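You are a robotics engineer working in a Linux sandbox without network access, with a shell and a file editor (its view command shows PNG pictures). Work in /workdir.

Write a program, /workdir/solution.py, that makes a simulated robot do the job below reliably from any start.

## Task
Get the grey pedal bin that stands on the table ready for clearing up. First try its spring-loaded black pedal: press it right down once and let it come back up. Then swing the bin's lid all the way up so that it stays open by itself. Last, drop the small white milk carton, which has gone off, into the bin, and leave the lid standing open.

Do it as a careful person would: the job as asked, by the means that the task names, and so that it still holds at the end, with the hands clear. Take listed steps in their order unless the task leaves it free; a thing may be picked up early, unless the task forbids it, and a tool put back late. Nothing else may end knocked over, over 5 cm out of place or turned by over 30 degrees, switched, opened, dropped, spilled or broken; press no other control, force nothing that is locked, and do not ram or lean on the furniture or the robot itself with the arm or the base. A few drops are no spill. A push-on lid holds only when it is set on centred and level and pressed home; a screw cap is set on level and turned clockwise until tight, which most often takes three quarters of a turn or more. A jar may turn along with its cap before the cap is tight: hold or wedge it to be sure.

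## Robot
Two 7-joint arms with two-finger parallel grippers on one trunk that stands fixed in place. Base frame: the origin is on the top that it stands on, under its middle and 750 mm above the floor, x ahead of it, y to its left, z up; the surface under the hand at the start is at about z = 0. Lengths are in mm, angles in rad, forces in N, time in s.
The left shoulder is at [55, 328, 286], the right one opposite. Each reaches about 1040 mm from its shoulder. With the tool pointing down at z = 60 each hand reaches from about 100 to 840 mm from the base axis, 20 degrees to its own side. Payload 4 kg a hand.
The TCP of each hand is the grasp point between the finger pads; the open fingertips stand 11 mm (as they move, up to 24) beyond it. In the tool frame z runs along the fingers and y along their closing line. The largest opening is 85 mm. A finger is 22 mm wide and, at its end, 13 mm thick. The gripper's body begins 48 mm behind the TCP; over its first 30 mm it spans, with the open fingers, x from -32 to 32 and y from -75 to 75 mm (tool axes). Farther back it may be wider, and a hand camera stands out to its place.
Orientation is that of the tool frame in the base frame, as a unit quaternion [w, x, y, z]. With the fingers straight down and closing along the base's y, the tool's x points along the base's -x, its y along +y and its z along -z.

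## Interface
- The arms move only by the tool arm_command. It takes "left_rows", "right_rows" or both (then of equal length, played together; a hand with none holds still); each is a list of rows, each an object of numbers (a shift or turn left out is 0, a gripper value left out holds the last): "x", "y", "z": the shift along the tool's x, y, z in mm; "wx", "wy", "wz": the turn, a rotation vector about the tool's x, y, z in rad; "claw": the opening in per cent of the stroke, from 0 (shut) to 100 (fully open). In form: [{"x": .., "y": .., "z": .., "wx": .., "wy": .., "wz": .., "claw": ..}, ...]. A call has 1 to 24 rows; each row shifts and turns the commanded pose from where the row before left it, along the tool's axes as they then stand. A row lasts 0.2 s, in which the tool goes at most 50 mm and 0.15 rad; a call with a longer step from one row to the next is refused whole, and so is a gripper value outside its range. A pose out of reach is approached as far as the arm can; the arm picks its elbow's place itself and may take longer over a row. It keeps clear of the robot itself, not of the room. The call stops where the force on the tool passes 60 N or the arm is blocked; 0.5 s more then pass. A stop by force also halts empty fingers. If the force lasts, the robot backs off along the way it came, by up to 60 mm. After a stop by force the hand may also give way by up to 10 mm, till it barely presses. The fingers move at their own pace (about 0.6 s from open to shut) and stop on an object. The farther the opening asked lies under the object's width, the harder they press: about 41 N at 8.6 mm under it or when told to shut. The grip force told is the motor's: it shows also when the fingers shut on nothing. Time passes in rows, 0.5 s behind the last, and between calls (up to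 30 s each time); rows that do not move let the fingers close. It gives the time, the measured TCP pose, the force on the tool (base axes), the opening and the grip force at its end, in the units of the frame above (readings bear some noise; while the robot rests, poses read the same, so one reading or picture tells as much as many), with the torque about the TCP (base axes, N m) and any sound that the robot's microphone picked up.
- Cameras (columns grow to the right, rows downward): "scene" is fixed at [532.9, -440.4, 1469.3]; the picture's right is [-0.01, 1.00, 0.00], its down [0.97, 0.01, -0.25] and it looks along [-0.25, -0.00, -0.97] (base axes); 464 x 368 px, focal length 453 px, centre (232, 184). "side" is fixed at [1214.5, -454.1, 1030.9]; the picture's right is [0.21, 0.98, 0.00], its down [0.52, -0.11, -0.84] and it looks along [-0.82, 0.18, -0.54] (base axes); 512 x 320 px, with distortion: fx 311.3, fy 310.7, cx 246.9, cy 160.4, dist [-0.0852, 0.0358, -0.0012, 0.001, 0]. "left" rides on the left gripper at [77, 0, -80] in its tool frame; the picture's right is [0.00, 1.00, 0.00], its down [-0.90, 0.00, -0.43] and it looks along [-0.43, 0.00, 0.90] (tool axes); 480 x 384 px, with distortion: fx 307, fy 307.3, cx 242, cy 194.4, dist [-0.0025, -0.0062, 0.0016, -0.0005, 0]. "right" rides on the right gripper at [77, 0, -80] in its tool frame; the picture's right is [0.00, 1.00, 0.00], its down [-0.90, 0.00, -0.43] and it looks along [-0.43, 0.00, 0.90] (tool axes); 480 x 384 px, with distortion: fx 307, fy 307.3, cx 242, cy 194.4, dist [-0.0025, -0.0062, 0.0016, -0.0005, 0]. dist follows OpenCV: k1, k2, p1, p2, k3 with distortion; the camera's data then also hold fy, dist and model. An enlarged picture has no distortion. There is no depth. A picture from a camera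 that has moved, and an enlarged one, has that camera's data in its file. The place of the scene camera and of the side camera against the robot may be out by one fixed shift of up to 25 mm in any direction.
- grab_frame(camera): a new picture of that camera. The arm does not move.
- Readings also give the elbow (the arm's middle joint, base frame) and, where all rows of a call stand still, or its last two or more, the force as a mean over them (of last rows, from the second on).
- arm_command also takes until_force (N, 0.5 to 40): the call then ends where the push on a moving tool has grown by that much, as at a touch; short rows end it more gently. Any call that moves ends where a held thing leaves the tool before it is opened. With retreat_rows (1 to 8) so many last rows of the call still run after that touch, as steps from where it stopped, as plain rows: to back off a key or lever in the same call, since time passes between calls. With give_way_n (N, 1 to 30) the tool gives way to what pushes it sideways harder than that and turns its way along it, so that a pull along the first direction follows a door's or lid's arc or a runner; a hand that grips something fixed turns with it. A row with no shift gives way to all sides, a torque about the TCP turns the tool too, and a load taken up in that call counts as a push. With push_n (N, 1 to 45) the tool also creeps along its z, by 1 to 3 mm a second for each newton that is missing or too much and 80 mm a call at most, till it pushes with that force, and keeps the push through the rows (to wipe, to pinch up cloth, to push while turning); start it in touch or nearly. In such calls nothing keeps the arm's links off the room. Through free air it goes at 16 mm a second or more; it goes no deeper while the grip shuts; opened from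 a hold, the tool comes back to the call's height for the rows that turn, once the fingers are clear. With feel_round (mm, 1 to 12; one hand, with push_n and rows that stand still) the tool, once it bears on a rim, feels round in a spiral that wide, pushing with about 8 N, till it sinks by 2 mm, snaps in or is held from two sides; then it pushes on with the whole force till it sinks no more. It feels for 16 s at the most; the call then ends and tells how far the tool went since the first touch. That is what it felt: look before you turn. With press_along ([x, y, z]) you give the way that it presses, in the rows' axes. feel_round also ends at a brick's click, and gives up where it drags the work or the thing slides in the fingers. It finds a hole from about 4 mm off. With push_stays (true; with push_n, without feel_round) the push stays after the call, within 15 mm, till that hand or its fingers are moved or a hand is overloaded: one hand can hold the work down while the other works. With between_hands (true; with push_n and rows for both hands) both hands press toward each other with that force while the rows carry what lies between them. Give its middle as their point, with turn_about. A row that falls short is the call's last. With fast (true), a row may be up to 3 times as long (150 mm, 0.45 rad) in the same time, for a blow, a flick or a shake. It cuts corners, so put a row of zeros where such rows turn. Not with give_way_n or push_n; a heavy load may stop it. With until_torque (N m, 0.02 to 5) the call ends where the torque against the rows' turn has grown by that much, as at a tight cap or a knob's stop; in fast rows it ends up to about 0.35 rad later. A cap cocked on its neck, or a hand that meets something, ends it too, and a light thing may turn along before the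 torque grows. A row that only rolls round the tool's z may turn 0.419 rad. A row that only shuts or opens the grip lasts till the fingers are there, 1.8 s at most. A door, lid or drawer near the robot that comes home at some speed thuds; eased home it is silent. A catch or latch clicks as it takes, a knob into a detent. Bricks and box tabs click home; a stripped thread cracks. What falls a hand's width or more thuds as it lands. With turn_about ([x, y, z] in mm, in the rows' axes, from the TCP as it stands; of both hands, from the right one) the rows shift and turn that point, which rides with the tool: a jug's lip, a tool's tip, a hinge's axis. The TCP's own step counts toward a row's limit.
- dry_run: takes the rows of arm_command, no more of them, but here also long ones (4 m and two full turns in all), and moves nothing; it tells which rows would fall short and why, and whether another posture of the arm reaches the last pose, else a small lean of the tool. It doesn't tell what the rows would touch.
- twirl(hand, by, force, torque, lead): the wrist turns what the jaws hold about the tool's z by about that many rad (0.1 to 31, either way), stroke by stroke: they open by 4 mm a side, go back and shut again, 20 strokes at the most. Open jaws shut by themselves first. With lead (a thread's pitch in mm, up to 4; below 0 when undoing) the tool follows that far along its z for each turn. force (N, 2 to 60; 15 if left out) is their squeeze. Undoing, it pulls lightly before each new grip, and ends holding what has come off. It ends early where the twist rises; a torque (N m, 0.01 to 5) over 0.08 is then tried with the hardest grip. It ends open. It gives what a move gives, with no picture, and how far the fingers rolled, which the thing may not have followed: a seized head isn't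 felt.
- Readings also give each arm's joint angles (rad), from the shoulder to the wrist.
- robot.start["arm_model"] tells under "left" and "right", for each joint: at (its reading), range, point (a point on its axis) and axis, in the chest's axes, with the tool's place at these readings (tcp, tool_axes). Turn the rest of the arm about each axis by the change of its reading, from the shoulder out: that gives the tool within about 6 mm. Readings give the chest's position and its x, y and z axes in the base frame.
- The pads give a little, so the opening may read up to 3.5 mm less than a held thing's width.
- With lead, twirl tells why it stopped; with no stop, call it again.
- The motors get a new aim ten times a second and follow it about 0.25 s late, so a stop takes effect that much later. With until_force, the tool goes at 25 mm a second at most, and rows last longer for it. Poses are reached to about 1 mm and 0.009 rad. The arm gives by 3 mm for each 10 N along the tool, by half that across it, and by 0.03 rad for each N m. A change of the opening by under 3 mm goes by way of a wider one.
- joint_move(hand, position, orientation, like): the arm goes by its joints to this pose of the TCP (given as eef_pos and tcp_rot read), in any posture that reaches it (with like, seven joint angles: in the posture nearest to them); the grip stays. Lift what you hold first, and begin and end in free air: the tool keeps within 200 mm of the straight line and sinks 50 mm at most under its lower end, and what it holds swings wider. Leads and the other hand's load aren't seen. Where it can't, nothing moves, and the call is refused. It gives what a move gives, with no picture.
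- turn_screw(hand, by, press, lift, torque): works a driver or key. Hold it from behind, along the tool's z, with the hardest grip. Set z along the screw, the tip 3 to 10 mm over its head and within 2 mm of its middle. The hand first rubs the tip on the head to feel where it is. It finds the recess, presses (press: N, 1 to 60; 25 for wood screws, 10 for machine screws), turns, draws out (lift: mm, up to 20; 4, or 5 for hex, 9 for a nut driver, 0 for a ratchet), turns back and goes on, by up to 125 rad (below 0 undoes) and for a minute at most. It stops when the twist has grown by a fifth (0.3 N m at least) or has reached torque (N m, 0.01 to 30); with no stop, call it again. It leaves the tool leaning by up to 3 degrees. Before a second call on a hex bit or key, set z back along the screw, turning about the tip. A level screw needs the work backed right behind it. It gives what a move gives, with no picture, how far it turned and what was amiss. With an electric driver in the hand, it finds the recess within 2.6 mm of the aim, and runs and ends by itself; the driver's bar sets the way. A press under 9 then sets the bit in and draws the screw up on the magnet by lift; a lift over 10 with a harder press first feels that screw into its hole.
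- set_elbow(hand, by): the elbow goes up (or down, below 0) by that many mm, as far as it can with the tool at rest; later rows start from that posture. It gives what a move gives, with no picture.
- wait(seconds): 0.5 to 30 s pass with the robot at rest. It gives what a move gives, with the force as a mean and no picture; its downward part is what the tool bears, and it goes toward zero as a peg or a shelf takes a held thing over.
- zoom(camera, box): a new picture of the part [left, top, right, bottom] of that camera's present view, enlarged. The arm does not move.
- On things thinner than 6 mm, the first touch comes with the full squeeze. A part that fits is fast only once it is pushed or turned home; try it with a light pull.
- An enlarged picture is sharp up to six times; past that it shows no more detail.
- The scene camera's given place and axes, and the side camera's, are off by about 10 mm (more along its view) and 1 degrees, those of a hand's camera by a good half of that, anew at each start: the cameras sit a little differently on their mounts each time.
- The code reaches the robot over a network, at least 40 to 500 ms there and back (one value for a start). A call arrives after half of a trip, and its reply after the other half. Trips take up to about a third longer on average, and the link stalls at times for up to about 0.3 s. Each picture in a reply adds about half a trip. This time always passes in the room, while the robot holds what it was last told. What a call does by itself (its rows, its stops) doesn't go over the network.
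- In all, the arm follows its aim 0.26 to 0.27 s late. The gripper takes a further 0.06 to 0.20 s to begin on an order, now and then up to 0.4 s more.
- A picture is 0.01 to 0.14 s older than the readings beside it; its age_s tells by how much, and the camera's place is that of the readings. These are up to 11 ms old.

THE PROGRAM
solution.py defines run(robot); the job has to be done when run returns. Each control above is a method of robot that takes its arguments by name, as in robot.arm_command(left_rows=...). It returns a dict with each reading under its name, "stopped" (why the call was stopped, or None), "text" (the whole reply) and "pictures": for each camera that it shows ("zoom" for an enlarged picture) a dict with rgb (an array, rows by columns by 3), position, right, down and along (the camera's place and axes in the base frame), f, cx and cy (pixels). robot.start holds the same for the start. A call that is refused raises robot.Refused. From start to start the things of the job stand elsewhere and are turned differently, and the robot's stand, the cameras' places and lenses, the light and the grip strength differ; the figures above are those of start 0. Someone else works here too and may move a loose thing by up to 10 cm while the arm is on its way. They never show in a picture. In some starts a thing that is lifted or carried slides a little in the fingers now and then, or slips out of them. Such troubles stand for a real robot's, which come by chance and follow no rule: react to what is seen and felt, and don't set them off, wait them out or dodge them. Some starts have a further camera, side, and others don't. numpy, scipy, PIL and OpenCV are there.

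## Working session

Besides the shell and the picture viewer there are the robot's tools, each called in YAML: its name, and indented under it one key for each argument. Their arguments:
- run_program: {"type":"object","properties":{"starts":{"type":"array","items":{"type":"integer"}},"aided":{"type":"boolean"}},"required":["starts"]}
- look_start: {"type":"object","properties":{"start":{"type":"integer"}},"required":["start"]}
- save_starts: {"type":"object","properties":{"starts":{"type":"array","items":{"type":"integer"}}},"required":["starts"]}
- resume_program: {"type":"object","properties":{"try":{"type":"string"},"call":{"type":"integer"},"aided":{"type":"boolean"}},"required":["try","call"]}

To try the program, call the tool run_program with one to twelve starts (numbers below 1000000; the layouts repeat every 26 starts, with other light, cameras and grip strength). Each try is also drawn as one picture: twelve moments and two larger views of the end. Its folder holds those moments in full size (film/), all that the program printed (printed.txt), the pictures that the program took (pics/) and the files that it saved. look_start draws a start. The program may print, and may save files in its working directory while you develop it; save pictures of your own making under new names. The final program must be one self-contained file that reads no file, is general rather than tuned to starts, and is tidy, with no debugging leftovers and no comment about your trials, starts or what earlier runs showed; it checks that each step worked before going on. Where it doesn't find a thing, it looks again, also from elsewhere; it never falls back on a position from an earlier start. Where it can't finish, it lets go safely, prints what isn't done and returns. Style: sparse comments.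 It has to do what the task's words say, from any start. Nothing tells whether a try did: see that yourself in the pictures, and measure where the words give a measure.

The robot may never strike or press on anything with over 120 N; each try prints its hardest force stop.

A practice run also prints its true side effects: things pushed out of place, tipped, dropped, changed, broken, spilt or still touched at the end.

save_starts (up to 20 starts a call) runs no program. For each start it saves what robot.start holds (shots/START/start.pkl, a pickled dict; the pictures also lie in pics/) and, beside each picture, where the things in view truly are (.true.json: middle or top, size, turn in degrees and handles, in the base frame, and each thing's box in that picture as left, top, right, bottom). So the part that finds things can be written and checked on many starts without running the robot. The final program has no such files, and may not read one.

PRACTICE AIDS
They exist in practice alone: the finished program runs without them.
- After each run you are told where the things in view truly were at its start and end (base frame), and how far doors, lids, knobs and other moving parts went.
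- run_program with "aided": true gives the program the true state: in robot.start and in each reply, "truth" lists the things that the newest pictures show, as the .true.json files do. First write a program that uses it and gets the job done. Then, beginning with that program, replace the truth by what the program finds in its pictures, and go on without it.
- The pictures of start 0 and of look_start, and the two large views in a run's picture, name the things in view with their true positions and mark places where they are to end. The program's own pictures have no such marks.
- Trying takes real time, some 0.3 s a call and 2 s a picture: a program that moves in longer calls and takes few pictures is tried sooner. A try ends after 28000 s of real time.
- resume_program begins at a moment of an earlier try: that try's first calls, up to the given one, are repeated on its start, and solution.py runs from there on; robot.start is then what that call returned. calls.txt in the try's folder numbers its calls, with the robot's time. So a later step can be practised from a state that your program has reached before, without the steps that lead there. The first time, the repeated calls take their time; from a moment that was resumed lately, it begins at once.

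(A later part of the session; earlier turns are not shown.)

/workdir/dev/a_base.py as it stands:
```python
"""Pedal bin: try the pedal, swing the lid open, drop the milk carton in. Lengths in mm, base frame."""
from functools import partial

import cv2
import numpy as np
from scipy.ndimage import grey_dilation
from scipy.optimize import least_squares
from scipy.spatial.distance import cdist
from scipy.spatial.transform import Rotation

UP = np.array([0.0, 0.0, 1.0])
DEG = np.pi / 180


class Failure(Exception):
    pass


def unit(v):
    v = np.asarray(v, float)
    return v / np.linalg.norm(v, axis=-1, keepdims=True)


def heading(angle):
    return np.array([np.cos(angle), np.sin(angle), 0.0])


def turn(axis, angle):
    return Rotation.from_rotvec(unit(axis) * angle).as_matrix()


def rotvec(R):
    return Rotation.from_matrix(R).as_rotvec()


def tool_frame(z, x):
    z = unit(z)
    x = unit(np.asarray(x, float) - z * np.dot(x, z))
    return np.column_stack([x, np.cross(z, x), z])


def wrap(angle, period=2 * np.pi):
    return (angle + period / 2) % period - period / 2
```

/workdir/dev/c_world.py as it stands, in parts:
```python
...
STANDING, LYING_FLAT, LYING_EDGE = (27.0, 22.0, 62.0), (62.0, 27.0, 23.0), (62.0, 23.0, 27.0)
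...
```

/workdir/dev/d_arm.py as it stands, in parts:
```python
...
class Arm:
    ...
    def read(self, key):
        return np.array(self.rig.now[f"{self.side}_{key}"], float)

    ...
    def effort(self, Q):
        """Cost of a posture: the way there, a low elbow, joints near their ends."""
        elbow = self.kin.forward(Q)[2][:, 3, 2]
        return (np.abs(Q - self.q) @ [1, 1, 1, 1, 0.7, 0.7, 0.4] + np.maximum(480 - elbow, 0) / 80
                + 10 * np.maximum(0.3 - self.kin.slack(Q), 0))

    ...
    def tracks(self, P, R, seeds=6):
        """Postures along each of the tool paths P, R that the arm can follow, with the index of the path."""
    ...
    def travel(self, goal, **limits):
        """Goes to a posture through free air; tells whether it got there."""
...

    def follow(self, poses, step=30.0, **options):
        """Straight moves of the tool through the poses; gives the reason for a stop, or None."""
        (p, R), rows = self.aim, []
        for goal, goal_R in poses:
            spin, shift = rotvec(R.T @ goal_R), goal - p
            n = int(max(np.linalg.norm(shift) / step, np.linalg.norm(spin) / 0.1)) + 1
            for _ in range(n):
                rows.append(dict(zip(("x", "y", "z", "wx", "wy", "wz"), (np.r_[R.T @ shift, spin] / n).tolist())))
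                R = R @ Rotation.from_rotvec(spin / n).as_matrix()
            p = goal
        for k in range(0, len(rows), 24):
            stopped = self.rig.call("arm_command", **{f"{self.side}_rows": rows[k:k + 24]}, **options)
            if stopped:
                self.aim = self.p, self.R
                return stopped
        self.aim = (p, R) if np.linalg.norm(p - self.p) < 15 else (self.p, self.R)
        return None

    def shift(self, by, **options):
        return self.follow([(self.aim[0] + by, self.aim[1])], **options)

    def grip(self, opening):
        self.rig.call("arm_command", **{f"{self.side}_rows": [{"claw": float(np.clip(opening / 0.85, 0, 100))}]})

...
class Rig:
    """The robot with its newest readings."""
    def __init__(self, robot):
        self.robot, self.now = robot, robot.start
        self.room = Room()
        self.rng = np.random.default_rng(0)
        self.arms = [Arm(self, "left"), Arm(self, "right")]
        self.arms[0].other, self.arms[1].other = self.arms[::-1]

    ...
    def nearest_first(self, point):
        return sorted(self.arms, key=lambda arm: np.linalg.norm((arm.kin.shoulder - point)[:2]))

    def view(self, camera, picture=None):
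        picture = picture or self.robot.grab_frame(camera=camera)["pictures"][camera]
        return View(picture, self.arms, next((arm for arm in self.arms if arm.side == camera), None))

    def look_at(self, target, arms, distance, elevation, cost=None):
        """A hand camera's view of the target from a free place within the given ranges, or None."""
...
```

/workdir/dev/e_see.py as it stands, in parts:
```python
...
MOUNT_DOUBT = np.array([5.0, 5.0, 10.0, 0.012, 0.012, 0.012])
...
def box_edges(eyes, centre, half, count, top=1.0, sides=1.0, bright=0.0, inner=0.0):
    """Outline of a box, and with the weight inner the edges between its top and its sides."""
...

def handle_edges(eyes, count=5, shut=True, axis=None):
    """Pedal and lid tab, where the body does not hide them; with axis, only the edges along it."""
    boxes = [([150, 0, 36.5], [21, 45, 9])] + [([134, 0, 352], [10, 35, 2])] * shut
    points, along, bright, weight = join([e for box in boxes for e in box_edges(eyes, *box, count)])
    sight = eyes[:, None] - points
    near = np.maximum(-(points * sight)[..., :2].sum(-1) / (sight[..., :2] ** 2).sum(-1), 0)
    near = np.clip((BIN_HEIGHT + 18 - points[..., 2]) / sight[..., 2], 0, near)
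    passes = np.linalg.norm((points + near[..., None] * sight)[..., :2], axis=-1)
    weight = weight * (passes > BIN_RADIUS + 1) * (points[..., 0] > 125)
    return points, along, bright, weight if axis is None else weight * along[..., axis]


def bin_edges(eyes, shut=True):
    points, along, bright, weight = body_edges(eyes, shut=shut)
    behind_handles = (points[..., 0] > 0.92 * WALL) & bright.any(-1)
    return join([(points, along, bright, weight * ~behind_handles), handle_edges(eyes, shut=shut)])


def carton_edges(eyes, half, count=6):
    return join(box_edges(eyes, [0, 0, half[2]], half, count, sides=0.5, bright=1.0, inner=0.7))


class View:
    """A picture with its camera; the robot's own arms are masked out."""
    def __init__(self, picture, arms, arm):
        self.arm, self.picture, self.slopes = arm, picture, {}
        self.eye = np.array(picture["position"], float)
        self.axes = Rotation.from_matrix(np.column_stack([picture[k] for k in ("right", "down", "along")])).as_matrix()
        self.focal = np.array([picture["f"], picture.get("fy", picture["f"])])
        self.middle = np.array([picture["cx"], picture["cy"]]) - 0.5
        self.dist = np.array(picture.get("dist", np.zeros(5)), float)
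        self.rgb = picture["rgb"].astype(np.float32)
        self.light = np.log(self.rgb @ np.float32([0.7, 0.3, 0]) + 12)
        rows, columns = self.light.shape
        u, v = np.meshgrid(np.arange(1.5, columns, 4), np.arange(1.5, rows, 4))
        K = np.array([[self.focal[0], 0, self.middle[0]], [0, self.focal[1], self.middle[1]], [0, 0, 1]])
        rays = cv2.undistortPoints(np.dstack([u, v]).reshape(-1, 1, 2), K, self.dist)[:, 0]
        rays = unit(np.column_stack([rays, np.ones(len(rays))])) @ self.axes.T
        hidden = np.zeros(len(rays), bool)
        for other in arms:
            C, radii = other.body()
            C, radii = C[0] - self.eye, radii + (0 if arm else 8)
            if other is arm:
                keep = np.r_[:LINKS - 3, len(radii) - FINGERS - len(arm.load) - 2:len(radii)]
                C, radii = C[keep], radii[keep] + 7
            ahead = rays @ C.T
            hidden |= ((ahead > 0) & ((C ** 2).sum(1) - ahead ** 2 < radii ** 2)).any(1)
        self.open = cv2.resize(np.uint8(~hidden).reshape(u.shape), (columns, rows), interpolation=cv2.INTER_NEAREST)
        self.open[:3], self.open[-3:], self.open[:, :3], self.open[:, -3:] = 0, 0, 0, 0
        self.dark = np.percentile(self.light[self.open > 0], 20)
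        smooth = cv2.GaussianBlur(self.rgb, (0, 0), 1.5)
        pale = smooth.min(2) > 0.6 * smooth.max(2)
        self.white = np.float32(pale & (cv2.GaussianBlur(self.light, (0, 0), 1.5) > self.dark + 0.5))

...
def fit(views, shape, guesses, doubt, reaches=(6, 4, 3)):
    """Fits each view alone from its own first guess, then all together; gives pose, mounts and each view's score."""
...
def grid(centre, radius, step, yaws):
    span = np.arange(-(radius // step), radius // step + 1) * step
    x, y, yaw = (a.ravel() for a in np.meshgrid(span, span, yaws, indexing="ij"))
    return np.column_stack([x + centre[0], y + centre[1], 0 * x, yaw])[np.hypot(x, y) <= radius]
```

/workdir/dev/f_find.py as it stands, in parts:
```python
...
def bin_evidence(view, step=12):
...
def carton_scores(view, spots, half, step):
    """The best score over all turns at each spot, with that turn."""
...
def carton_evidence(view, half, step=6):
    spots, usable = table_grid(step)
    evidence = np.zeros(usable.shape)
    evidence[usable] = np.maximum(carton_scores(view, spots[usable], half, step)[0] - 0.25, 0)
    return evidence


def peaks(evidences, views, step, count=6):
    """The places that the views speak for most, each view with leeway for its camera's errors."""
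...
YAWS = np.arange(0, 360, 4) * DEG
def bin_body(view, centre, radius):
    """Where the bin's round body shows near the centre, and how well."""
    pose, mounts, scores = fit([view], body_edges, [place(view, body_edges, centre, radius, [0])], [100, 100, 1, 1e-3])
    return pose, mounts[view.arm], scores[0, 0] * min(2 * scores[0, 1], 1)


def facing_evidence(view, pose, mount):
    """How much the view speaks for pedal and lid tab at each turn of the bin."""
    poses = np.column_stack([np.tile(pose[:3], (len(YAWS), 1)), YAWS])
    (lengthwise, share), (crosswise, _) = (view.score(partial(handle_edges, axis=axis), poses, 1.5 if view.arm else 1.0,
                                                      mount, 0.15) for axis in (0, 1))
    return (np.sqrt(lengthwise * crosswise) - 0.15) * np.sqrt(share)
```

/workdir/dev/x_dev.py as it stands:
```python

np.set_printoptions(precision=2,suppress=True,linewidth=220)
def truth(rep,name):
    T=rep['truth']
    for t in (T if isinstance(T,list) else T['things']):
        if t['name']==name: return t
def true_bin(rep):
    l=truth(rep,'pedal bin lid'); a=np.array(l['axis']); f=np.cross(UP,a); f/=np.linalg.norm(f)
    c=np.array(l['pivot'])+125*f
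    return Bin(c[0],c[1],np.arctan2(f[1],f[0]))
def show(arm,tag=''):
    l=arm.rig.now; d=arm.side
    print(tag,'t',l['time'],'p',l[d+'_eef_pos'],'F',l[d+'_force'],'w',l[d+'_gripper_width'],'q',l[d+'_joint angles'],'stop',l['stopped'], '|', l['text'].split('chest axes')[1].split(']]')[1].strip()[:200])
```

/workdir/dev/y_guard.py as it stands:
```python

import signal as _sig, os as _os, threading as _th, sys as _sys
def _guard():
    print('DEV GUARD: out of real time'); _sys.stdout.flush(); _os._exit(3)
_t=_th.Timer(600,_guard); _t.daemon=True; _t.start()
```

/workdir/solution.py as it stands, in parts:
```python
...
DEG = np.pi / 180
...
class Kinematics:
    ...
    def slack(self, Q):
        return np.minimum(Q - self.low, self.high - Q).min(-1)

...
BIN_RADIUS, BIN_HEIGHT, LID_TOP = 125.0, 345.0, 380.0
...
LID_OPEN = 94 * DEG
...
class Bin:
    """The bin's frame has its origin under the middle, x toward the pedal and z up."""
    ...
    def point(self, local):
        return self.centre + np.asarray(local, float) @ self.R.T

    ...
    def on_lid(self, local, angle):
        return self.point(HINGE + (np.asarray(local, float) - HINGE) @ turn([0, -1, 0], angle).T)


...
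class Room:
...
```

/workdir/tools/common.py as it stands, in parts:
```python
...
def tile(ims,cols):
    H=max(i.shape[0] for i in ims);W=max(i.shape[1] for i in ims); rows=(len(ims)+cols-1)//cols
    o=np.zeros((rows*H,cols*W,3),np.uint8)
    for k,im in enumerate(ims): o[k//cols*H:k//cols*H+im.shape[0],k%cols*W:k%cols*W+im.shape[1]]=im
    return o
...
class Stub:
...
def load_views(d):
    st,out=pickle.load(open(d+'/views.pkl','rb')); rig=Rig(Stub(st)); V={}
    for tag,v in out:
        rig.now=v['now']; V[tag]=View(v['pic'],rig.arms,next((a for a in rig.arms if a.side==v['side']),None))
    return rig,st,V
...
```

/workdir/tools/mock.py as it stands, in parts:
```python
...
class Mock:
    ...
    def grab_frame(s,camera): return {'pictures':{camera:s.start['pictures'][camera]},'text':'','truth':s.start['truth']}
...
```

```bash
cd /workdir; sed -i 's/^YAWS = .*/YAWS = np.arange(360) * DEG/' dev/f_find.py
cat > tools/t2.py <<'E'
exec(open('tools/common.py').read())
for i in (12,22,45,88):
    rig,st,V=load_views(f'runs/009_start{i}'); b=true_bin(st); rng=np.random.default_rng(i)
    vs=[V[k] for k in('bin0','bin1','bin2')]; G=[]
    for v in vs:
        p,m,s=bin_body(v,b.centre[:2]+rng.normal(0,10,2),50); G.append((p,m))
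    pose,ms,sc=fit(vs,body_edges,G,[100,100,1,1e-3],(4,3))
    E=[facing_evidence(v,pose,ms[v.arm]) for v in vs]; e=sum(E)
    print(i,pose[:3]-b.centre,wrap(YAWS[e.argmax()]-b.yaw)/DEG,ms[v.arm]*[1,1,1,57,57,57],sc.ravel(),[(round(float(x.max()),2),round(wrap(YAWS[x.argmax()]-b.yaw)/DEG)) for x in E])
    v.arm.mount=ms[v.arm]; v.arm.doubt=MOUNT_DOUBT/5; mt=truth(st,'milk carton'); m=np.array(mt['centre']); G=[]
    vs=[V['carton0'],V['carton1']]; t=time.time()
    for v in vs:
        g=grid(m[:2]+rng.normal(0,30,2),130,5,[0])[:,:2]; best,yaw=carton_scores(v,g,STANDING,5); k=best.argmax(); G.append((np.r_[g[k],0,yaw[k]],v.mount))
    G[1][0][3]=G[0][0][3]+wrap(G[1][0][3]-G[0][0][3],np.pi)
    pose,ms,sc=fit(vs,partial(carton_edges,half=STANDING),G,[100,100,4,0.5]); print('  ',pose[:3]-m+[0,0,62],wrap(pose[3]/DEG-90-mt['yaw'],180),sc.ravel(),time.time()-t)
E
timeout 300 python3 tools/t2.py
```

```text
12 [0.78 0.52 0.07] 0.9999999999999378 [ 3.44 -3.2  -3.81  0.22  0.13 -0.42] [0.81 1.   0.7  0.87 0.75 0.92] [(0.73, 1), (0.66, 0), (0.64, 0)]
   [ 1.49  0.47 -0.26] -0.7113577416090209 [0.8 1.  0.9 1. ] 0.382204532623291
22 [-0.36  0.27  0.15] -0.9999999999999887 [  4.01   1.52 -18.31   0.2    0.5    0.42] [0.93 1.   0.84 0.9  0.82 0.91] [(0.66, -1), (0.62, 0), (0.66, 0)]
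   [-1.74  1.21 -0.5 ] -0.8687519280368861 [0.98 1.   0.83 1.  ] 0.5538737773895264
45 [-0.03 -0.7   0.1 ] 0.0 [ 0.9   6.18  5.59  0.54 -0.14  0.18] [0.94 1.   0.81 0.9  0.77 0.88] [(0.72, -1), (0.65, 0), (0.64, 0)]
   [-2.3   0.95 -2.  ] 0.27475472263802203 [0.84 1.   0.7  1.  ] 0.8577549457550049
88 [-0.3   0.59  0.33] -0.9999999999999887 [-6.3   2.22  8.83 -0.99  0.    0.08] [0.95 1.   0.85 0.9  0.83 0.89] [(0.41, -1), (0.6, 0), (0.64, 0)]
   [-2.26  0.95 -1.12] -0.294262616322726 [0.85 1.   0.78 1.  ] 0.7141416072845459
```

```bash
cd /workdir; python3 - <<'E'
s=open('dev/e_see.py').read()
a=s.index('def bin_edges('); b=s.index('def carton_edges(')
s=s[:a]+s[b:]
s=s.replace('def handle_edges(eyes, count=5, shut=True, axis=None):\n    """Pedal and lid tab, where the body does not hide them; with axis, only the edges along it."""\n    boxes = [([150, 0, 36.5], [21, 45, 9])] + [([134, 0, 352], [10, 35, 2])] * shut\n',
 'def handle_edges(eyes, axis):\n    """The edges of pedal and lid tab that run along an axis, where the body does not hide them."""\n    boxes = [([150, 0, 36.5], [21, 45, 9]), ([134, 0, 352], [10, 35, 2])]\n')
s=s.replace('box_edges(eyes, *box, count)])','box_edges(eyes, *box, 5)])')
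s=s.replace('''    weight = weight * (passes > BIN_RADIUS + 1) * (points[..., 0] > 125)
    return points, along, bright, weight if axis is None else weight * along[..., axis]
''','''    return points, along, bright, weight * along[..., axis] * (passes > BIN_RADIUS + 1) * (points[..., 0] > 125)
''')
open('dev/e_see.py','w').write(s)

s=open('dev/a_base.py').read()
s=s.replace('''def wrap(''','''def leaning(bearing, tilt, roll):
    """Tool frames that point down, lean back toward the bearing by tilt and are rolled about the fingers."""
    angles = np.stack(np.broadcast_arrays(bearing, tilt - np.pi, roll), -1)
    return Rotation.from_euler("ZYZ", angles.reshape(-1, 3)).as_matrix().reshape(*angles.shape, 3)


def wrap(''')
open('dev/a_base.py','w').write(s)

s=open('dev/d_arm.py').read()
s=s.replace('''    def follow(self''','''    def begin(self, P, R, cost, clearance, least, **limits):
        """Goes to the beginning of the best tool path that the arm can follow freely; gives its index or None."""
        track, index = self.tracks(P, R)
        if not len(index):
            return None
        free = np.min([clearance(k, track[:, k]) for k in range(P.shape[1])], 0)
        total = (cost[index] + self.effort(track[:, 0]) + 2 * np.abs(np.diff(track, axis=1)).sum((1, 2))
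                 - np.minimum(free, least + 15) - 40 * np.minimum(self.kin.slack(track).min(1), 0.4))
        holding = self.holding
        for k in [k for k in np.argsort(total) if free[k] > least][:4]:
            print("  begin", len(index), (free > least).sum(), "free %.0f cost %.1f" % (free[k], cost[index[k]]), track[k, 0])  # DEV
            if self.travel(track[k, 0], **limits):
                return index[k]
            if holding and not self.holding:
                break
        return None

    def follow(self''')
open('dev/d_arm.py','w').write(s)
E
cat > dev/g_job.py <<'E'


def find_bin(rig):
    """Puts the measured bin into the room; gives the arm that is to work on it."""
    views, evidences, tried = [], [], []
    for _ in range(6):
        views += rig.overview()
        evidences += [bin_evidence(view) for view in views[len(evidences):]]
        spot = untried(peaks(evidences, views, 12), tried, rig)
        view = rig.look_at(np.r_[spot, 280], rig.nearest_first(spot), (450, 600), (50, 75))
        if view and measure_bin(rig, view, spot, 110):
            return view.arm
        rig.room.bin = None
    raise Failure("the bin was not found")


def untried(found, tried, rig):
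    """The best spot that has not been looked at, or else some other place in reach."""
    fresh = [spot for spot, _ in found if all(np.linalg.norm(spot - other) > 90 for other in tried)]
    tried.append(fresh[0] if fresh else rig.rng.uniform([250, -750], [750, 750]))
    return tried[-1]


def measure_bin(rig, view, centre, radius):
    """Fits the bin and the hand camera's mount to this view and two from the front."""
    arm, (pose, mount, score) = view.arm, bin_body(view, centre, radius)
    print("bin first", centre, pose, mount, score)  # DEV
    if score < 0.55:
        return False
    views, guesses, facing = [view], [(pose, mount)], facing_evidence(view, pose, mount)
    for fixed in map(rig.view, rig.fixed_cameras):
        *guess, score = bin_body(fixed, pose, 60)
        facing = facing + (score > 0.55) * facing_evidence(fixed, *guess)

    def cost(eyes, R):
        local = rig.room.bin.local(eyes)
        novelty = np.min([np.linalg.norm(rotvec(R @ seen.tool.T), axis=1) for seen in views], 0)
        return 3 * np.abs(np.arctan2(local[:, 1], local[:, 0])) - 1.5 * novelty

    for _ in range(5):
        rig.room.bin = Bin(*pose[:2], YAWS[facing.argmax()])
        view = rig.look_at(rig.room.bin.point([100, 0, 250]), [arm], (330, 480), (30, 62), cost)
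        *guess, score = bin_body(view, pose, 40) if view else (0,)
        print("bin view", YAWS[facing.argmax()] / DEG, guess, score)  # DEV
        if score < 0.55:
            continue
        views, guesses, facing = views + [view], guesses + [guess], facing + facing_evidence(view, *guess)
        if len(views) >= 3:
            pose, mounts, scores = fit(views, body_edges, guesses, ROUND_DOUBT, (4, 3))
            turns = np.array([facing_evidence(seen, pose, mounts[arm]) for seen in views])
            best = turns.sum(0).argmax()
            print("bin fit", pose, YAWS[best] / DEG, mounts[arm], scores.ravel(), turns[:, best])  # DEV
            if scores[:, 0].min() > 0.5 and np.sort(turns[:, best])[-2] > 0.35:
                rig.room.bin = Bin(*pose[:2], YAWS[best])
                arm.mount, arm.doubt = mounts[arm], MOUNT_DOUBT / 5
                return True
    return False


def bin_in_place(rig, arm):
    """Whether the hand camera shows the bin, with its lid shut, where it was measured."""
    view, known = rig.view(arm.side), np.r_[rig.room.bin.centre, 0]
    pose, _, scores = fit([view], body_edges, [(known, view.mount)], [3, 3, 1, 1e-3], (8, 5, 3))
    print("in place", pose - known, scores)  # DEV
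    return scores[0, 0] > 0.4 and np.linalg.norm(pose - known) < 6


def measure_bin_again(rig, arm):
    for _ in range(3):
        centre = rig.room.bin.centre
        view = rig.look_at(centre + 280 * UP, [arm], (480, 620), (50, 75))
        if view and measure_bin(rig, view, centre, 130):
            return
    raise Failure("the bin is no longer where it was")


# ---------------------------------------------------------------- pedal and lid

FINGERTIPS = np.array([[x, y, 24.0] for x in (-11, 11) for y in (-13, 13)])
PEDAL_TOP = 43.0


def try_pedal(rig, arm):
    for _ in range(4):
        arm.grip(0)
        bin_, n = rig.room.bin, 150
        side, tilt = rig.rng.uniform(-70, 70, n) * DEG, rig.rng.uniform(20, 40, n) * DEG
        R = leaning(bin_.yaw + side, tilt, np.pi + side + rig.rng.uniform(-1, 1, n))
        drop = -(R @ FINGERTIPS.T)[:, 2].min(1)
        on_table = bin_.point([152, 0, 0]) - R[:, :, 2] * [24, 24, 0] + drop[:, None] * UP
        P = on_table[:, None] + np.array([130, PEDAL_TOP + 8, 10])[:, None] * UP

        def clearance(k, Q):
            return np.min([arm.clearance(Q, touching=True, lid=lid * DEG) for lid in (0, 30, 60, 90)[:1 + 3 * k]], 0)

        k = arm.begin(P, R[:, None].repeat(3, 1), 10 * tilt, clearance, 6)
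        if k is None:
            continue
        if bin_in_place(rig, arm) and not arm.follow([(P[k, 1], R[k])], step=15):
            pressed = push_pedal(arm, drop[k])
            # The pedal lifts the lid, so it is eased up.
            arm.follow([(P[k, 1], R[k])], step=1.0)
            arm.follow([(P[k, 0], R[k])])
            if pressed:
                return
        arm.follow([(P[k, 0], R[k])])
        measure_bin_again(rig, arm)
    raise Failure("the pedal could not be pressed")


def push_pedal(arm, drop):
    """Pushes down in small steps; tells whether the pedal gave way and then stood on its stop."""
    touch = None
    for _ in range(32):
        stopped = arm.shift(-2.0 * UP)
        height, push = arm.p[2] - drop, arm.read("force")[2]
        print("  pedal %.1f" % height, arm.read("force"), stopped, heard(arm.rig))  # DEV
        if touch is None and push > 4:
            touch = height
        if push > 24 or stopped or height < (PEDAL_TOP - 14 if touch is None else 2):
            return touch is not None and touch - height > 22 and push > 18
    return False


def lid_paths(rig, angles, n=200):
    """Paths of the shut fingertips that slide under the lid's tab and go round the hinge with it."""
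    bin_, rng, part = rig.room.bin, rig.rng, angles / LID_OPEN
    side = np.clip(rng.uniform(-65, 65, (n, 1)) + rng.normal(0, 15, (n, 1)) * part, -65, 65) * DEG
    pitch = (rng.uniform(0, 12, (n, 1)) * (1 - part) + rng.uniform(-30, 30, (n, 1)) * part) * DEG
    R = leaning(bin_.yaw + side, np.pi / 2 + pitch, rng.integers(-1, 2, (n, 1)) * np.pi / 2)
    P = np.zeros((n, len(angles), 3))
    for k, angle in enumerate(angles):
        lid = bin_.R @ turn([0, -1, 0], angle)
        corners = FINGERTIPS @ R[:, k].transpose(0, 2, 1) @ lid
        bearing = corners[np.arange(n), (corners[..., 2] - 0.01 * corners[..., 0]).argmax(1)]
        inmost = corners[..., 0].min(1) if angle == 0 else bearing[:, 0]
        offset = np.column_stack([inmost, corners[..., 1].mean(1), bearing[:, 2]])
        P[:, k] = bin_.on_lid([132, 0, 348], angle) - offset @ lid.T
    P[:, 0] += 60 * bin_.front
    P[:, :2] -= 12 * UP
    return P, R, 5 * np.abs(side[:, 0])


def open_lid(rig, arm):
    angles = np.r_[0, 0, 0:89:8, 98] * DEG

    def clearance(k, Q):
        return arm.clearance(Q, touching=True, lid=min(angles[k], LID_OPEN))

    for _ in range(4):
        arm.grip(0)
        P, R, cost = lid_paths(rig, angles)
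        k = arm.begin(P, R, cost, clearance, 4)
        if k is None:
            continue
        if bin_in_place(rig, arm):
            swing_lid(rig, arm, list(zip(P[k], R[k])))
            if lid_stands(rig, arm):
                return
        measure_bin_again(rig, arm)
    raise Failure("the lid does not stand open")


def swing_lid(rig, arm, poses):
    if arm.follow(poses[1:2], step=4, until_force=6):
        arm.follow(poses[:1])
        return
    for k in range(2, len(poses) - 1, 3):
        if arm.follow(poses[k:min(k + 3, len(poses) - 1)], step=10) or np.linalg.norm(arm.read("force")) > 12:
            arm.follow(poses[k - 1::-1], step=8)
            return
        show(arm, "  lid %d" % k)  # DEV
    arm.follow(poses[-1:], step=2, until_force=3)
    show(arm, "  lid end")  # DEV
    arm.shift(90 * rig.room.bin.front, step=15)


def lid_stands(rig, arm):
    rig.room.lid = LID_OPEN
    bin_ = rig.room.bin

    def cost(eyes, R):
        local = bin_.local(eyes)
        return 4 * np.abs(np.arctan2(local[:, 1], local[:, 0]))

    view = rig.look_at(bin_.point([-40, 0, 420]), [arm], (400, 520), (20, 55), cost)
    keep(rig, "lid", view)  # DEV
    return True


# ---------------------------------------------------------------- carton

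def spot_carton(view, centre, radius, shapes):
    """The best match near the centre: score, half sizes and pose."""
    spots, best = grid(centre, radius, 5, [0])[:, :2], (0.0, None, None)
    for half in shapes:
        scores, yaws = carton_scores(view, spots, half, 5)
        k = scores.argmax()
        if scores[k] > best[0]:
            best = scores[k], half, np.r_[spots[k], 0, yaws[k]]
    return best


def measure_carton(rig, arm, centre, shapes):
    """Pose and half sizes of the carton near the centre, from two hand views that agree on it, or None."""
    last = None
    for _ in range(4):
        def cost(eyes, R):
            return -np.minimum(np.linalg.norm(eyes - last[0].eye, axis=1), 300) / 60 if last else np.zeros(len(eyes))

        view = rig.look_at(np.r_[centre, 60], [arm, arm.other], (280, 380) if last else (380, 480), (50, 80), cost)
        if view is None:
            return None
        keep(rig, "carton", view)  # DEV
        score, half, pose = spot_carton(view, centre, 140, shapes)
        print("carton view", centre, score, half, pose)  # DEV
        if score < 0.5:
            return None
        centre = pose[:2]
        rig.room.carton = pose[:3]
        if last and np.linalg.norm(pose[:2] - last[1][:2]) < 30:
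            last[1][3] = pose[3]
            guesses = [(last[1], last[0].mount), (pose, view.mount)]
            fitted, _, scores = fit([last[0], view], partial(carton_edges, half=half), guesses, [100, 100, 5, 0.5])
            print("carton fit", fitted, scores.ravel())  # DEV
            if scores[:, 0].min() > 0.55:
                rig.room.carton = fitted[:3]
                return fitted, half
        last = view, pose
    return None


def find_carton(rig, arm, shapes):
    found = None if rig.room.carton is None else measure_carton(rig, arm, rig.room.carton[:2], shapes)
    views, evidences, tried = [], [], []
    for _ in range(6):
        if found:
            break
        views += rig.overview()
        evidences += [np.max([carton_evidence(view, half) for half in shapes], 0) for view in views[len(evidences):]]
        spot = untried(peaks(evidences, views, 6), tried, rig)
        rig.room.carton = np.r_[spot, 0]
        found = measure_carton(rig, arm, spot, shapes)
    return found


def pick_up(rig, arm, pose, half):
    """Takes the carton from above by its two narrow sides and lifts it; tells whether it is held."""
    n = 120
    across = pose[3] + (0 if half == STANDING else np.pi / 2)
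    tilt = rig.rng.uniform(-1, 1, n) ** 3 * 40 * DEG
    R = leaning(across + np.pi * (rig.rng.integers(2, size=n) + 0.5), tilt, 0)
    grasp = pose[:3] + max(2 * half[2] - 32, 27) * UP
    P = np.stack([grasp - 110 * R[:, :, 2], np.tile(grasp, (n, 1)), np.tile(grasp + 90 * UP, (n, 1))], 1)
    arm.grip(85)
    k = arm.begin(P, R[:, None].repeat(3, 1), 15 * np.abs(tilt), lambda k, Q: arm.clearance(Q, carton=False), 0)
    if k is None:
        return False
    view = rig.view(arm.side)
    keep(rig, "pregrasp", view)  # DEV
    seen, _, scores = fit([view], partial(carton_edges, half=half), [(pose, view.mount)], [4, 4, 3, 0.1], (10, 6, 3))
    print("pregrasp", seen - pose, scores, tilt[k] / DEG)  # DEV
    if scores[0, 0] < 0.5 or np.linalg.norm((seen - pose)[:2]) > 8:
        return False
    if not arm.follow([(P[k, 1], R[k])], step=5, until_force=4):
        arm.grip(0)
        show(arm, "gripped")  # DEV
        if abs(arm.width - 2 * half[half != STANDING]) < 9:
            middle = (pose[:3] + half[2] * UP - grasp) @ R[k]
            length = UP if half == STANDING else heading(pose[3])
            arm.load = np.array([[*(middle + along * length @ R[k]), 42] for along in (-40, 0, 40, 0)])
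            arm.load[3, :3] -= 65 * UP @ R[k] * (half == STANDING)
            rig.room.carton = None
            arm.follow([(P[k, 2], R[k])], step=12)
            show(arm, "lifted")  # DEV
            return arm.holding
        arm.grip(85)
    arm.follow([(P[k, 0], R[k])])
    return False


def drop_in(rig, arm):
    """Lowers the held carton into the bin's mouth and lets go; tells whether it was still held by then."""
    n, rng, bin_ = 200, rig.rng, rig.room.bin
    tilt = rng.uniform(0, 1, n) ** 2 * 45 * DEG
    R = leaning(rng.uniform(-np.pi, np.pi, n), tilt, rng.uniform(-np.pi, np.pi, n))
    centred = bin_.point([10, 0, BIN_HEIGHT]) - R @ arm.load[1, :3]
    P = centred[:, None] + np.array([150, 60, -30])[:, None] * UP
    k = arm.begin(P, R[:, None].repeat(3, 1), 15 * tilt, lambda k, Q: arm.clearance(Q, opening=85), 15, lean=60 * DEG)
    if k is None:
        return False
    show(arm, "over")  # DEV
    keep(rig, "over", rig.view(arm.side))  # DEV
    arm.follow([(P[k, 2], R[k])], step=15)
    holding = arm.holding
    arm.grip(85)
    show(arm, "released")  # DEV
    arm.load = np.zeros((0, 4))
    arm.follow([(P[k, 0], R[k])])
    return holding


def carton_in_bin(rig, arm):
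    view = rig.look_at(rig.room.bin.point([0, 0, 200]), [arm], (380, 480), (78, 90))
    keep(rig, "inside", view)  # DEV
    return True


def bin_carton(rig, arm):
    shapes = [STANDING]
    for _ in range(5):
        found = find_carton(rig, arm, shapes)
        if not found:
            raise Failure("the carton was not found")
        if pick_up(rig, arm, *found) and drop_in(rig, arm) and carton_in_bin(rig, arm):
            return
        if len(arm.load):
            raise Failure("lost")
    raise Failure("the carton could not be put into the bin")


def run(robot):
    rig = Rig(robot)
    try:
        arm = find_bin(rig)
        find_carton(rig, arm, [STANDING])
        try_pedal(rig, arm)
        open_lid(rig, arm)
        bin_carton(rig, arm)
        lid_stands(rig, arm)
    except (Failure, robot.Refused) as trouble:
        print("Not done:", trouble)
    dump(rig)  # DEV
E
python3 - <<'E'
s=open('/workdir/dev/f_find.py').read()
s=s.replace("YAWS = np.arange(360) * DEG","YAWS = np.arange(360) * DEG\nROUND_DOUBT = [100, 100, 1, 1e-3]").replace("[0])], [100, 100, 1, 1e-3])","[0])], ROUND_DOUBT)")
open('/workdir/dev/f_find.py','w').write(s)
s=open('/workdir/dev/d_arm.py').read()
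s=s.replace("(arm.kin.shoulder - point)[:2]","arm.kin.shoulder[:2] - point[:2]")
s=s.replace('''    def view(self, camera, picture=None):
        picture = picture or self.robot.grab_frame(camera=camera)["pictures"][camera]
        return View(picture, self.arms, next((arm for arm in self.arms if arm.side == camera), None))
''','''    def view(self, camera):
        picture = self.robot.grab_frame(camera=camera)["pictures"][camera]
        view = View(picture, self.arms, next((arm for arm in self.arms if arm.side == camera), None))
        keep(self, camera, view)  # DEV
        return view

    def overview(self):
        return [self.view(camera) for camera in self.fixed_cameras + ["left", "right"]]
''')
s=s.replace('''        self.room = Room()
''','''        self.fixed_cameras = [camera for camera in ("scene", "side") if camera in robot.start["pictures"]]
        self.room = Room()
''')
open('/workdir/dev/d_arm.py','w').write(s)
s=open('/workdir/dev/e_see.py').read()
s=s.replace("        self.arm, self.picture, self.slopes = arm, picture, {}\n","        self.arm, self.tool, self.slopes = arm, arm and arm.R, {}\n        self.picture = picture  # DEV\n")
open('/workdir/dev/e_see.py','w').write(s)
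E
cat >> dev/x_dev.py <<'E'
KEPT=[]
def heard(rig):
    return rig.now['text'].split('chest axes')[1].split(']]')[1].strip()[:200]
def keep(rig,tag,view):
    if view is None: return
    if KEPT and KEPT[-1][1]['pic'] is view.picture: KEPT[-1][0]=tag; return
    r=rig.room
    KEPT.append([tag,dict(pic=view.picture,side=view.arm and view.arm.side,now={k:v for k,v in rig.now.items() if k not in('pictures','truth')},
        bin=r.bin and (r.bin.centre[0],r.bin.centre[1],r.bin.yaw),carton=r.carton,mounts=[(a.mount,a.doubt) for a in rig.arms])])
def dump(rig):
    import pickle
    pickle.dump(({k:v for k,v in rig.robot.start.items() if k!='pictures'},KEPT),open('views.pkl','wb'))
    print('END t',rig.now['time'])
E
sed -i 's/Timer(600/Timer(900/' dev/y_guard.py
tools/build.sh e_see.py f_find.py x_dev.py g_job.py; python3 -m pyflakes solution.py 2>/dev/null | head; python3 -c "import ast;ast.parse(open('solution.py').read())"; wc solution.py
```

```text
 1135  6750 53434 solution.py
```

run_program:
  starts: [0]

```text
start 0: the program ran to its end; ended at 167 s after 83 calls; force stops 0; side effects: none; picture: runs/011_start0/film.png
truly, at the start (base frame, mm): pedal middle [250.0, -420.0, 39.0], turned to -0.0 degrees (shut 0.0, open 6.0); pedal bin lid middle [250.0, -569.0, 363.0], turned to -0.0 degrees (shut 0.0, open 94.0); milk carton middle [586.0, -48.0, 63.0], turned -155.0 degrees; spool of braid middle [330.0, 300.0, 11.0], turned -98.0 degrees; long wooden rule middle [410.0, 411.0, 2.0], turned 0.0 degrees; pedal bin middle [250.0, -570.0, 173.0], turned -180.0 degrees; sorting tray middle [530.0, 260.0, 18.0], turned -90.0 degrees; magnifying glass middle [320.0, 150.0, 9.0], turned -10.0 degrees; hook rig middle [555.0, -364.0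, 0.0]; hook pouch middle [333.0, -131.0, 11.0]; hook rig middle [575.0, -353.0, 0.0]; empty pouch middle [505.0, -168.0, 2.0]
truly, at the end (base frame, mm): pedal middle [250.0, -420.0, 39.0], turned to -0.0 degrees (shut 0.0, open 6.0); pedal bin lid middle [250.0, -718.0, 474.0], turned to 94.0 degrees (shut 0.0, open 94.0); milk carton middle [586.0, -295.0, 26.0], turned 112.0 degrees; bin top [250.0, -570.0, 24.0], turned 180.0 degrees; spool of braid middle [330.0, 300.0, 11.0], turned -98.0 degrees; long wooden rule middle [410.0, 411.0, 2.0], turned 0.0 degrees; sorting tray middle [530.0, 260.0, 18.0], turned -90.0 degrees; magnifying glass middle [320.0, 150.0, 9.0], turned -10.0 degrees; hook rig middle [558.0, -355.0, 1.0]
truly, parts that move: pedal turns from 0 (shut) to 6 (open) degrees: -0 at the start, -0 to 6.5 on the way, -0 at the end; pedal bin lid turns from 0 (shut) to 94 (open) degrees: -0 at the start, -0 to 94 on the way, 94 at the end
dal 26.9 [-0.7 -2.6 10.6] None 
  pedal 24.8 [-1.  -1.8 10.8] None 
  pedal 22.6 [-0.7 -0.1 10.2] None 
  pedal 20.2 [-0.3 -2.4 10.5] None heard: click
  pedal 17.9 [ 0.3 -2.1  9. ] None 
  pedal 14.9 [-0.8 -2.1  7.6] None 
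  pedal 13.6 [-1.2 -2.9  7.3] None 
  pedal 11.2 [-0.4 -3.3  6.4] None 
  pedal 10.3 [ 0.1 -2.3 12.7] None 
  pedal 9.9 [-0.5 -2.5 17. ] None 
  pedal 9.8 [ 0.3 -5.8 22.3] None 
  pedal 9.7 [ 0.1 -5.6 26.7] None 
  begin 277 145 free 19 cost 2.2 [ 1.43  1.33  1.44  1.98  0.24  1.52 -0.22]
in place [ 1.11  0.18 -0.19 -0.  ] [[0.52 0.31]]
  lid 2 t 108.5 p [260.2, -423.4, 403.7] F [0.1, -0.3, -1.5] w 0.0 q [1.386, 1.145, 1.58, 2.089, 0.489, 1.339, -0.22] stop None | 
  lid 5 t 111.6 p [258.7, -473.1, 498.3] F [1.1, 0.4, 0.3] w 0.0 q [1.41, 0.974, 1.796, 2.084, 0.742, 1.241, -0.15] stop None | 
  lid 8 t 114.6 p [258.7, -558.1, 563.3] F [-0.2, 0.2, -0.5] w 0.0 q [1.318, 0.831, 1.957, 2.075, 0.972, 1.035, -0.155] stop None | 
  lid 11 t 117.9 p [256.3, -658.8, 616.2] F [-0.4, 0.4, -0.1] w 0.0 q [1.148, 0.677, 2.054, 2.018, 1.203, 0.801, -0.211] stop None | 
  lid end t 122.1 p [257.4, -689.0, 614.5] F [0.0, 1.3, 0.0] w 0.0 q [1.051, 0.663, 2.033, 2.028, 1.288, 0.71, -0.298] stop stopped in row 18 (right hand): the force on the tool changed by as much as was asked; the commanded pose now lies on the row's line, as far along as the tool got | stopped in row 18 (right hand): the force on the tool changed by as much as was asked; the commanded pose now lies on the row's line, as far along as the tool got
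carton view [584.79 -49.1 ] 0.8944029942099867 (27.0, 22.0, 62.0) [584.79 -49.1    0.     2.09]
carton view [584.79 -49.1 ] 0.8769162891469288 (27.0, 22.0, 62.0) [584.79 -49.1    0.     2.09]
carton fit [586.02 -48.06  -0.52   2.03] [0.94 1.   0.92 1.  ]
  begin 506 505 free 79 cost 0.0 [ 0.92  0.93  1.07  1.08 -0.78  1.52  0.43]
pregrasp [-2.56 -0.67 -2.23 -0.02] [[0.71 1.  ]] -9.582022674878028e-05
gripped t 160.1 p [585.7, -48.0, 92.0] F [-0.3, 2.6, 2.3] w 58.4 q [0.934, 1.047, 1.009, 1.237, -0.871, 1.297, 0.511] stop None | 
lifted t 162.4 p [586.2, -49.1, 181.0] F [-0.5, -0.1, -2.7] w 58.4 q [0.925, 0.948, 1.059, 1.119, -0.796, 1.47, 0.447] stop None | 
  begin 239 132 free 39 cost 3.9 [ 0.24 -0.32  0.74  1.35  0.23  1.76 -0.24]
OFF stopped (right hand): the held thing left the tool; the commanded pose is now the measured one [ 0.46  0.23  0.92  1.26 -0.42  1.66  0.26] [ 0.48  0.24  0.96  1.26 -0.42  1.66  0.26]
Not done: lost
END t 166.5
```

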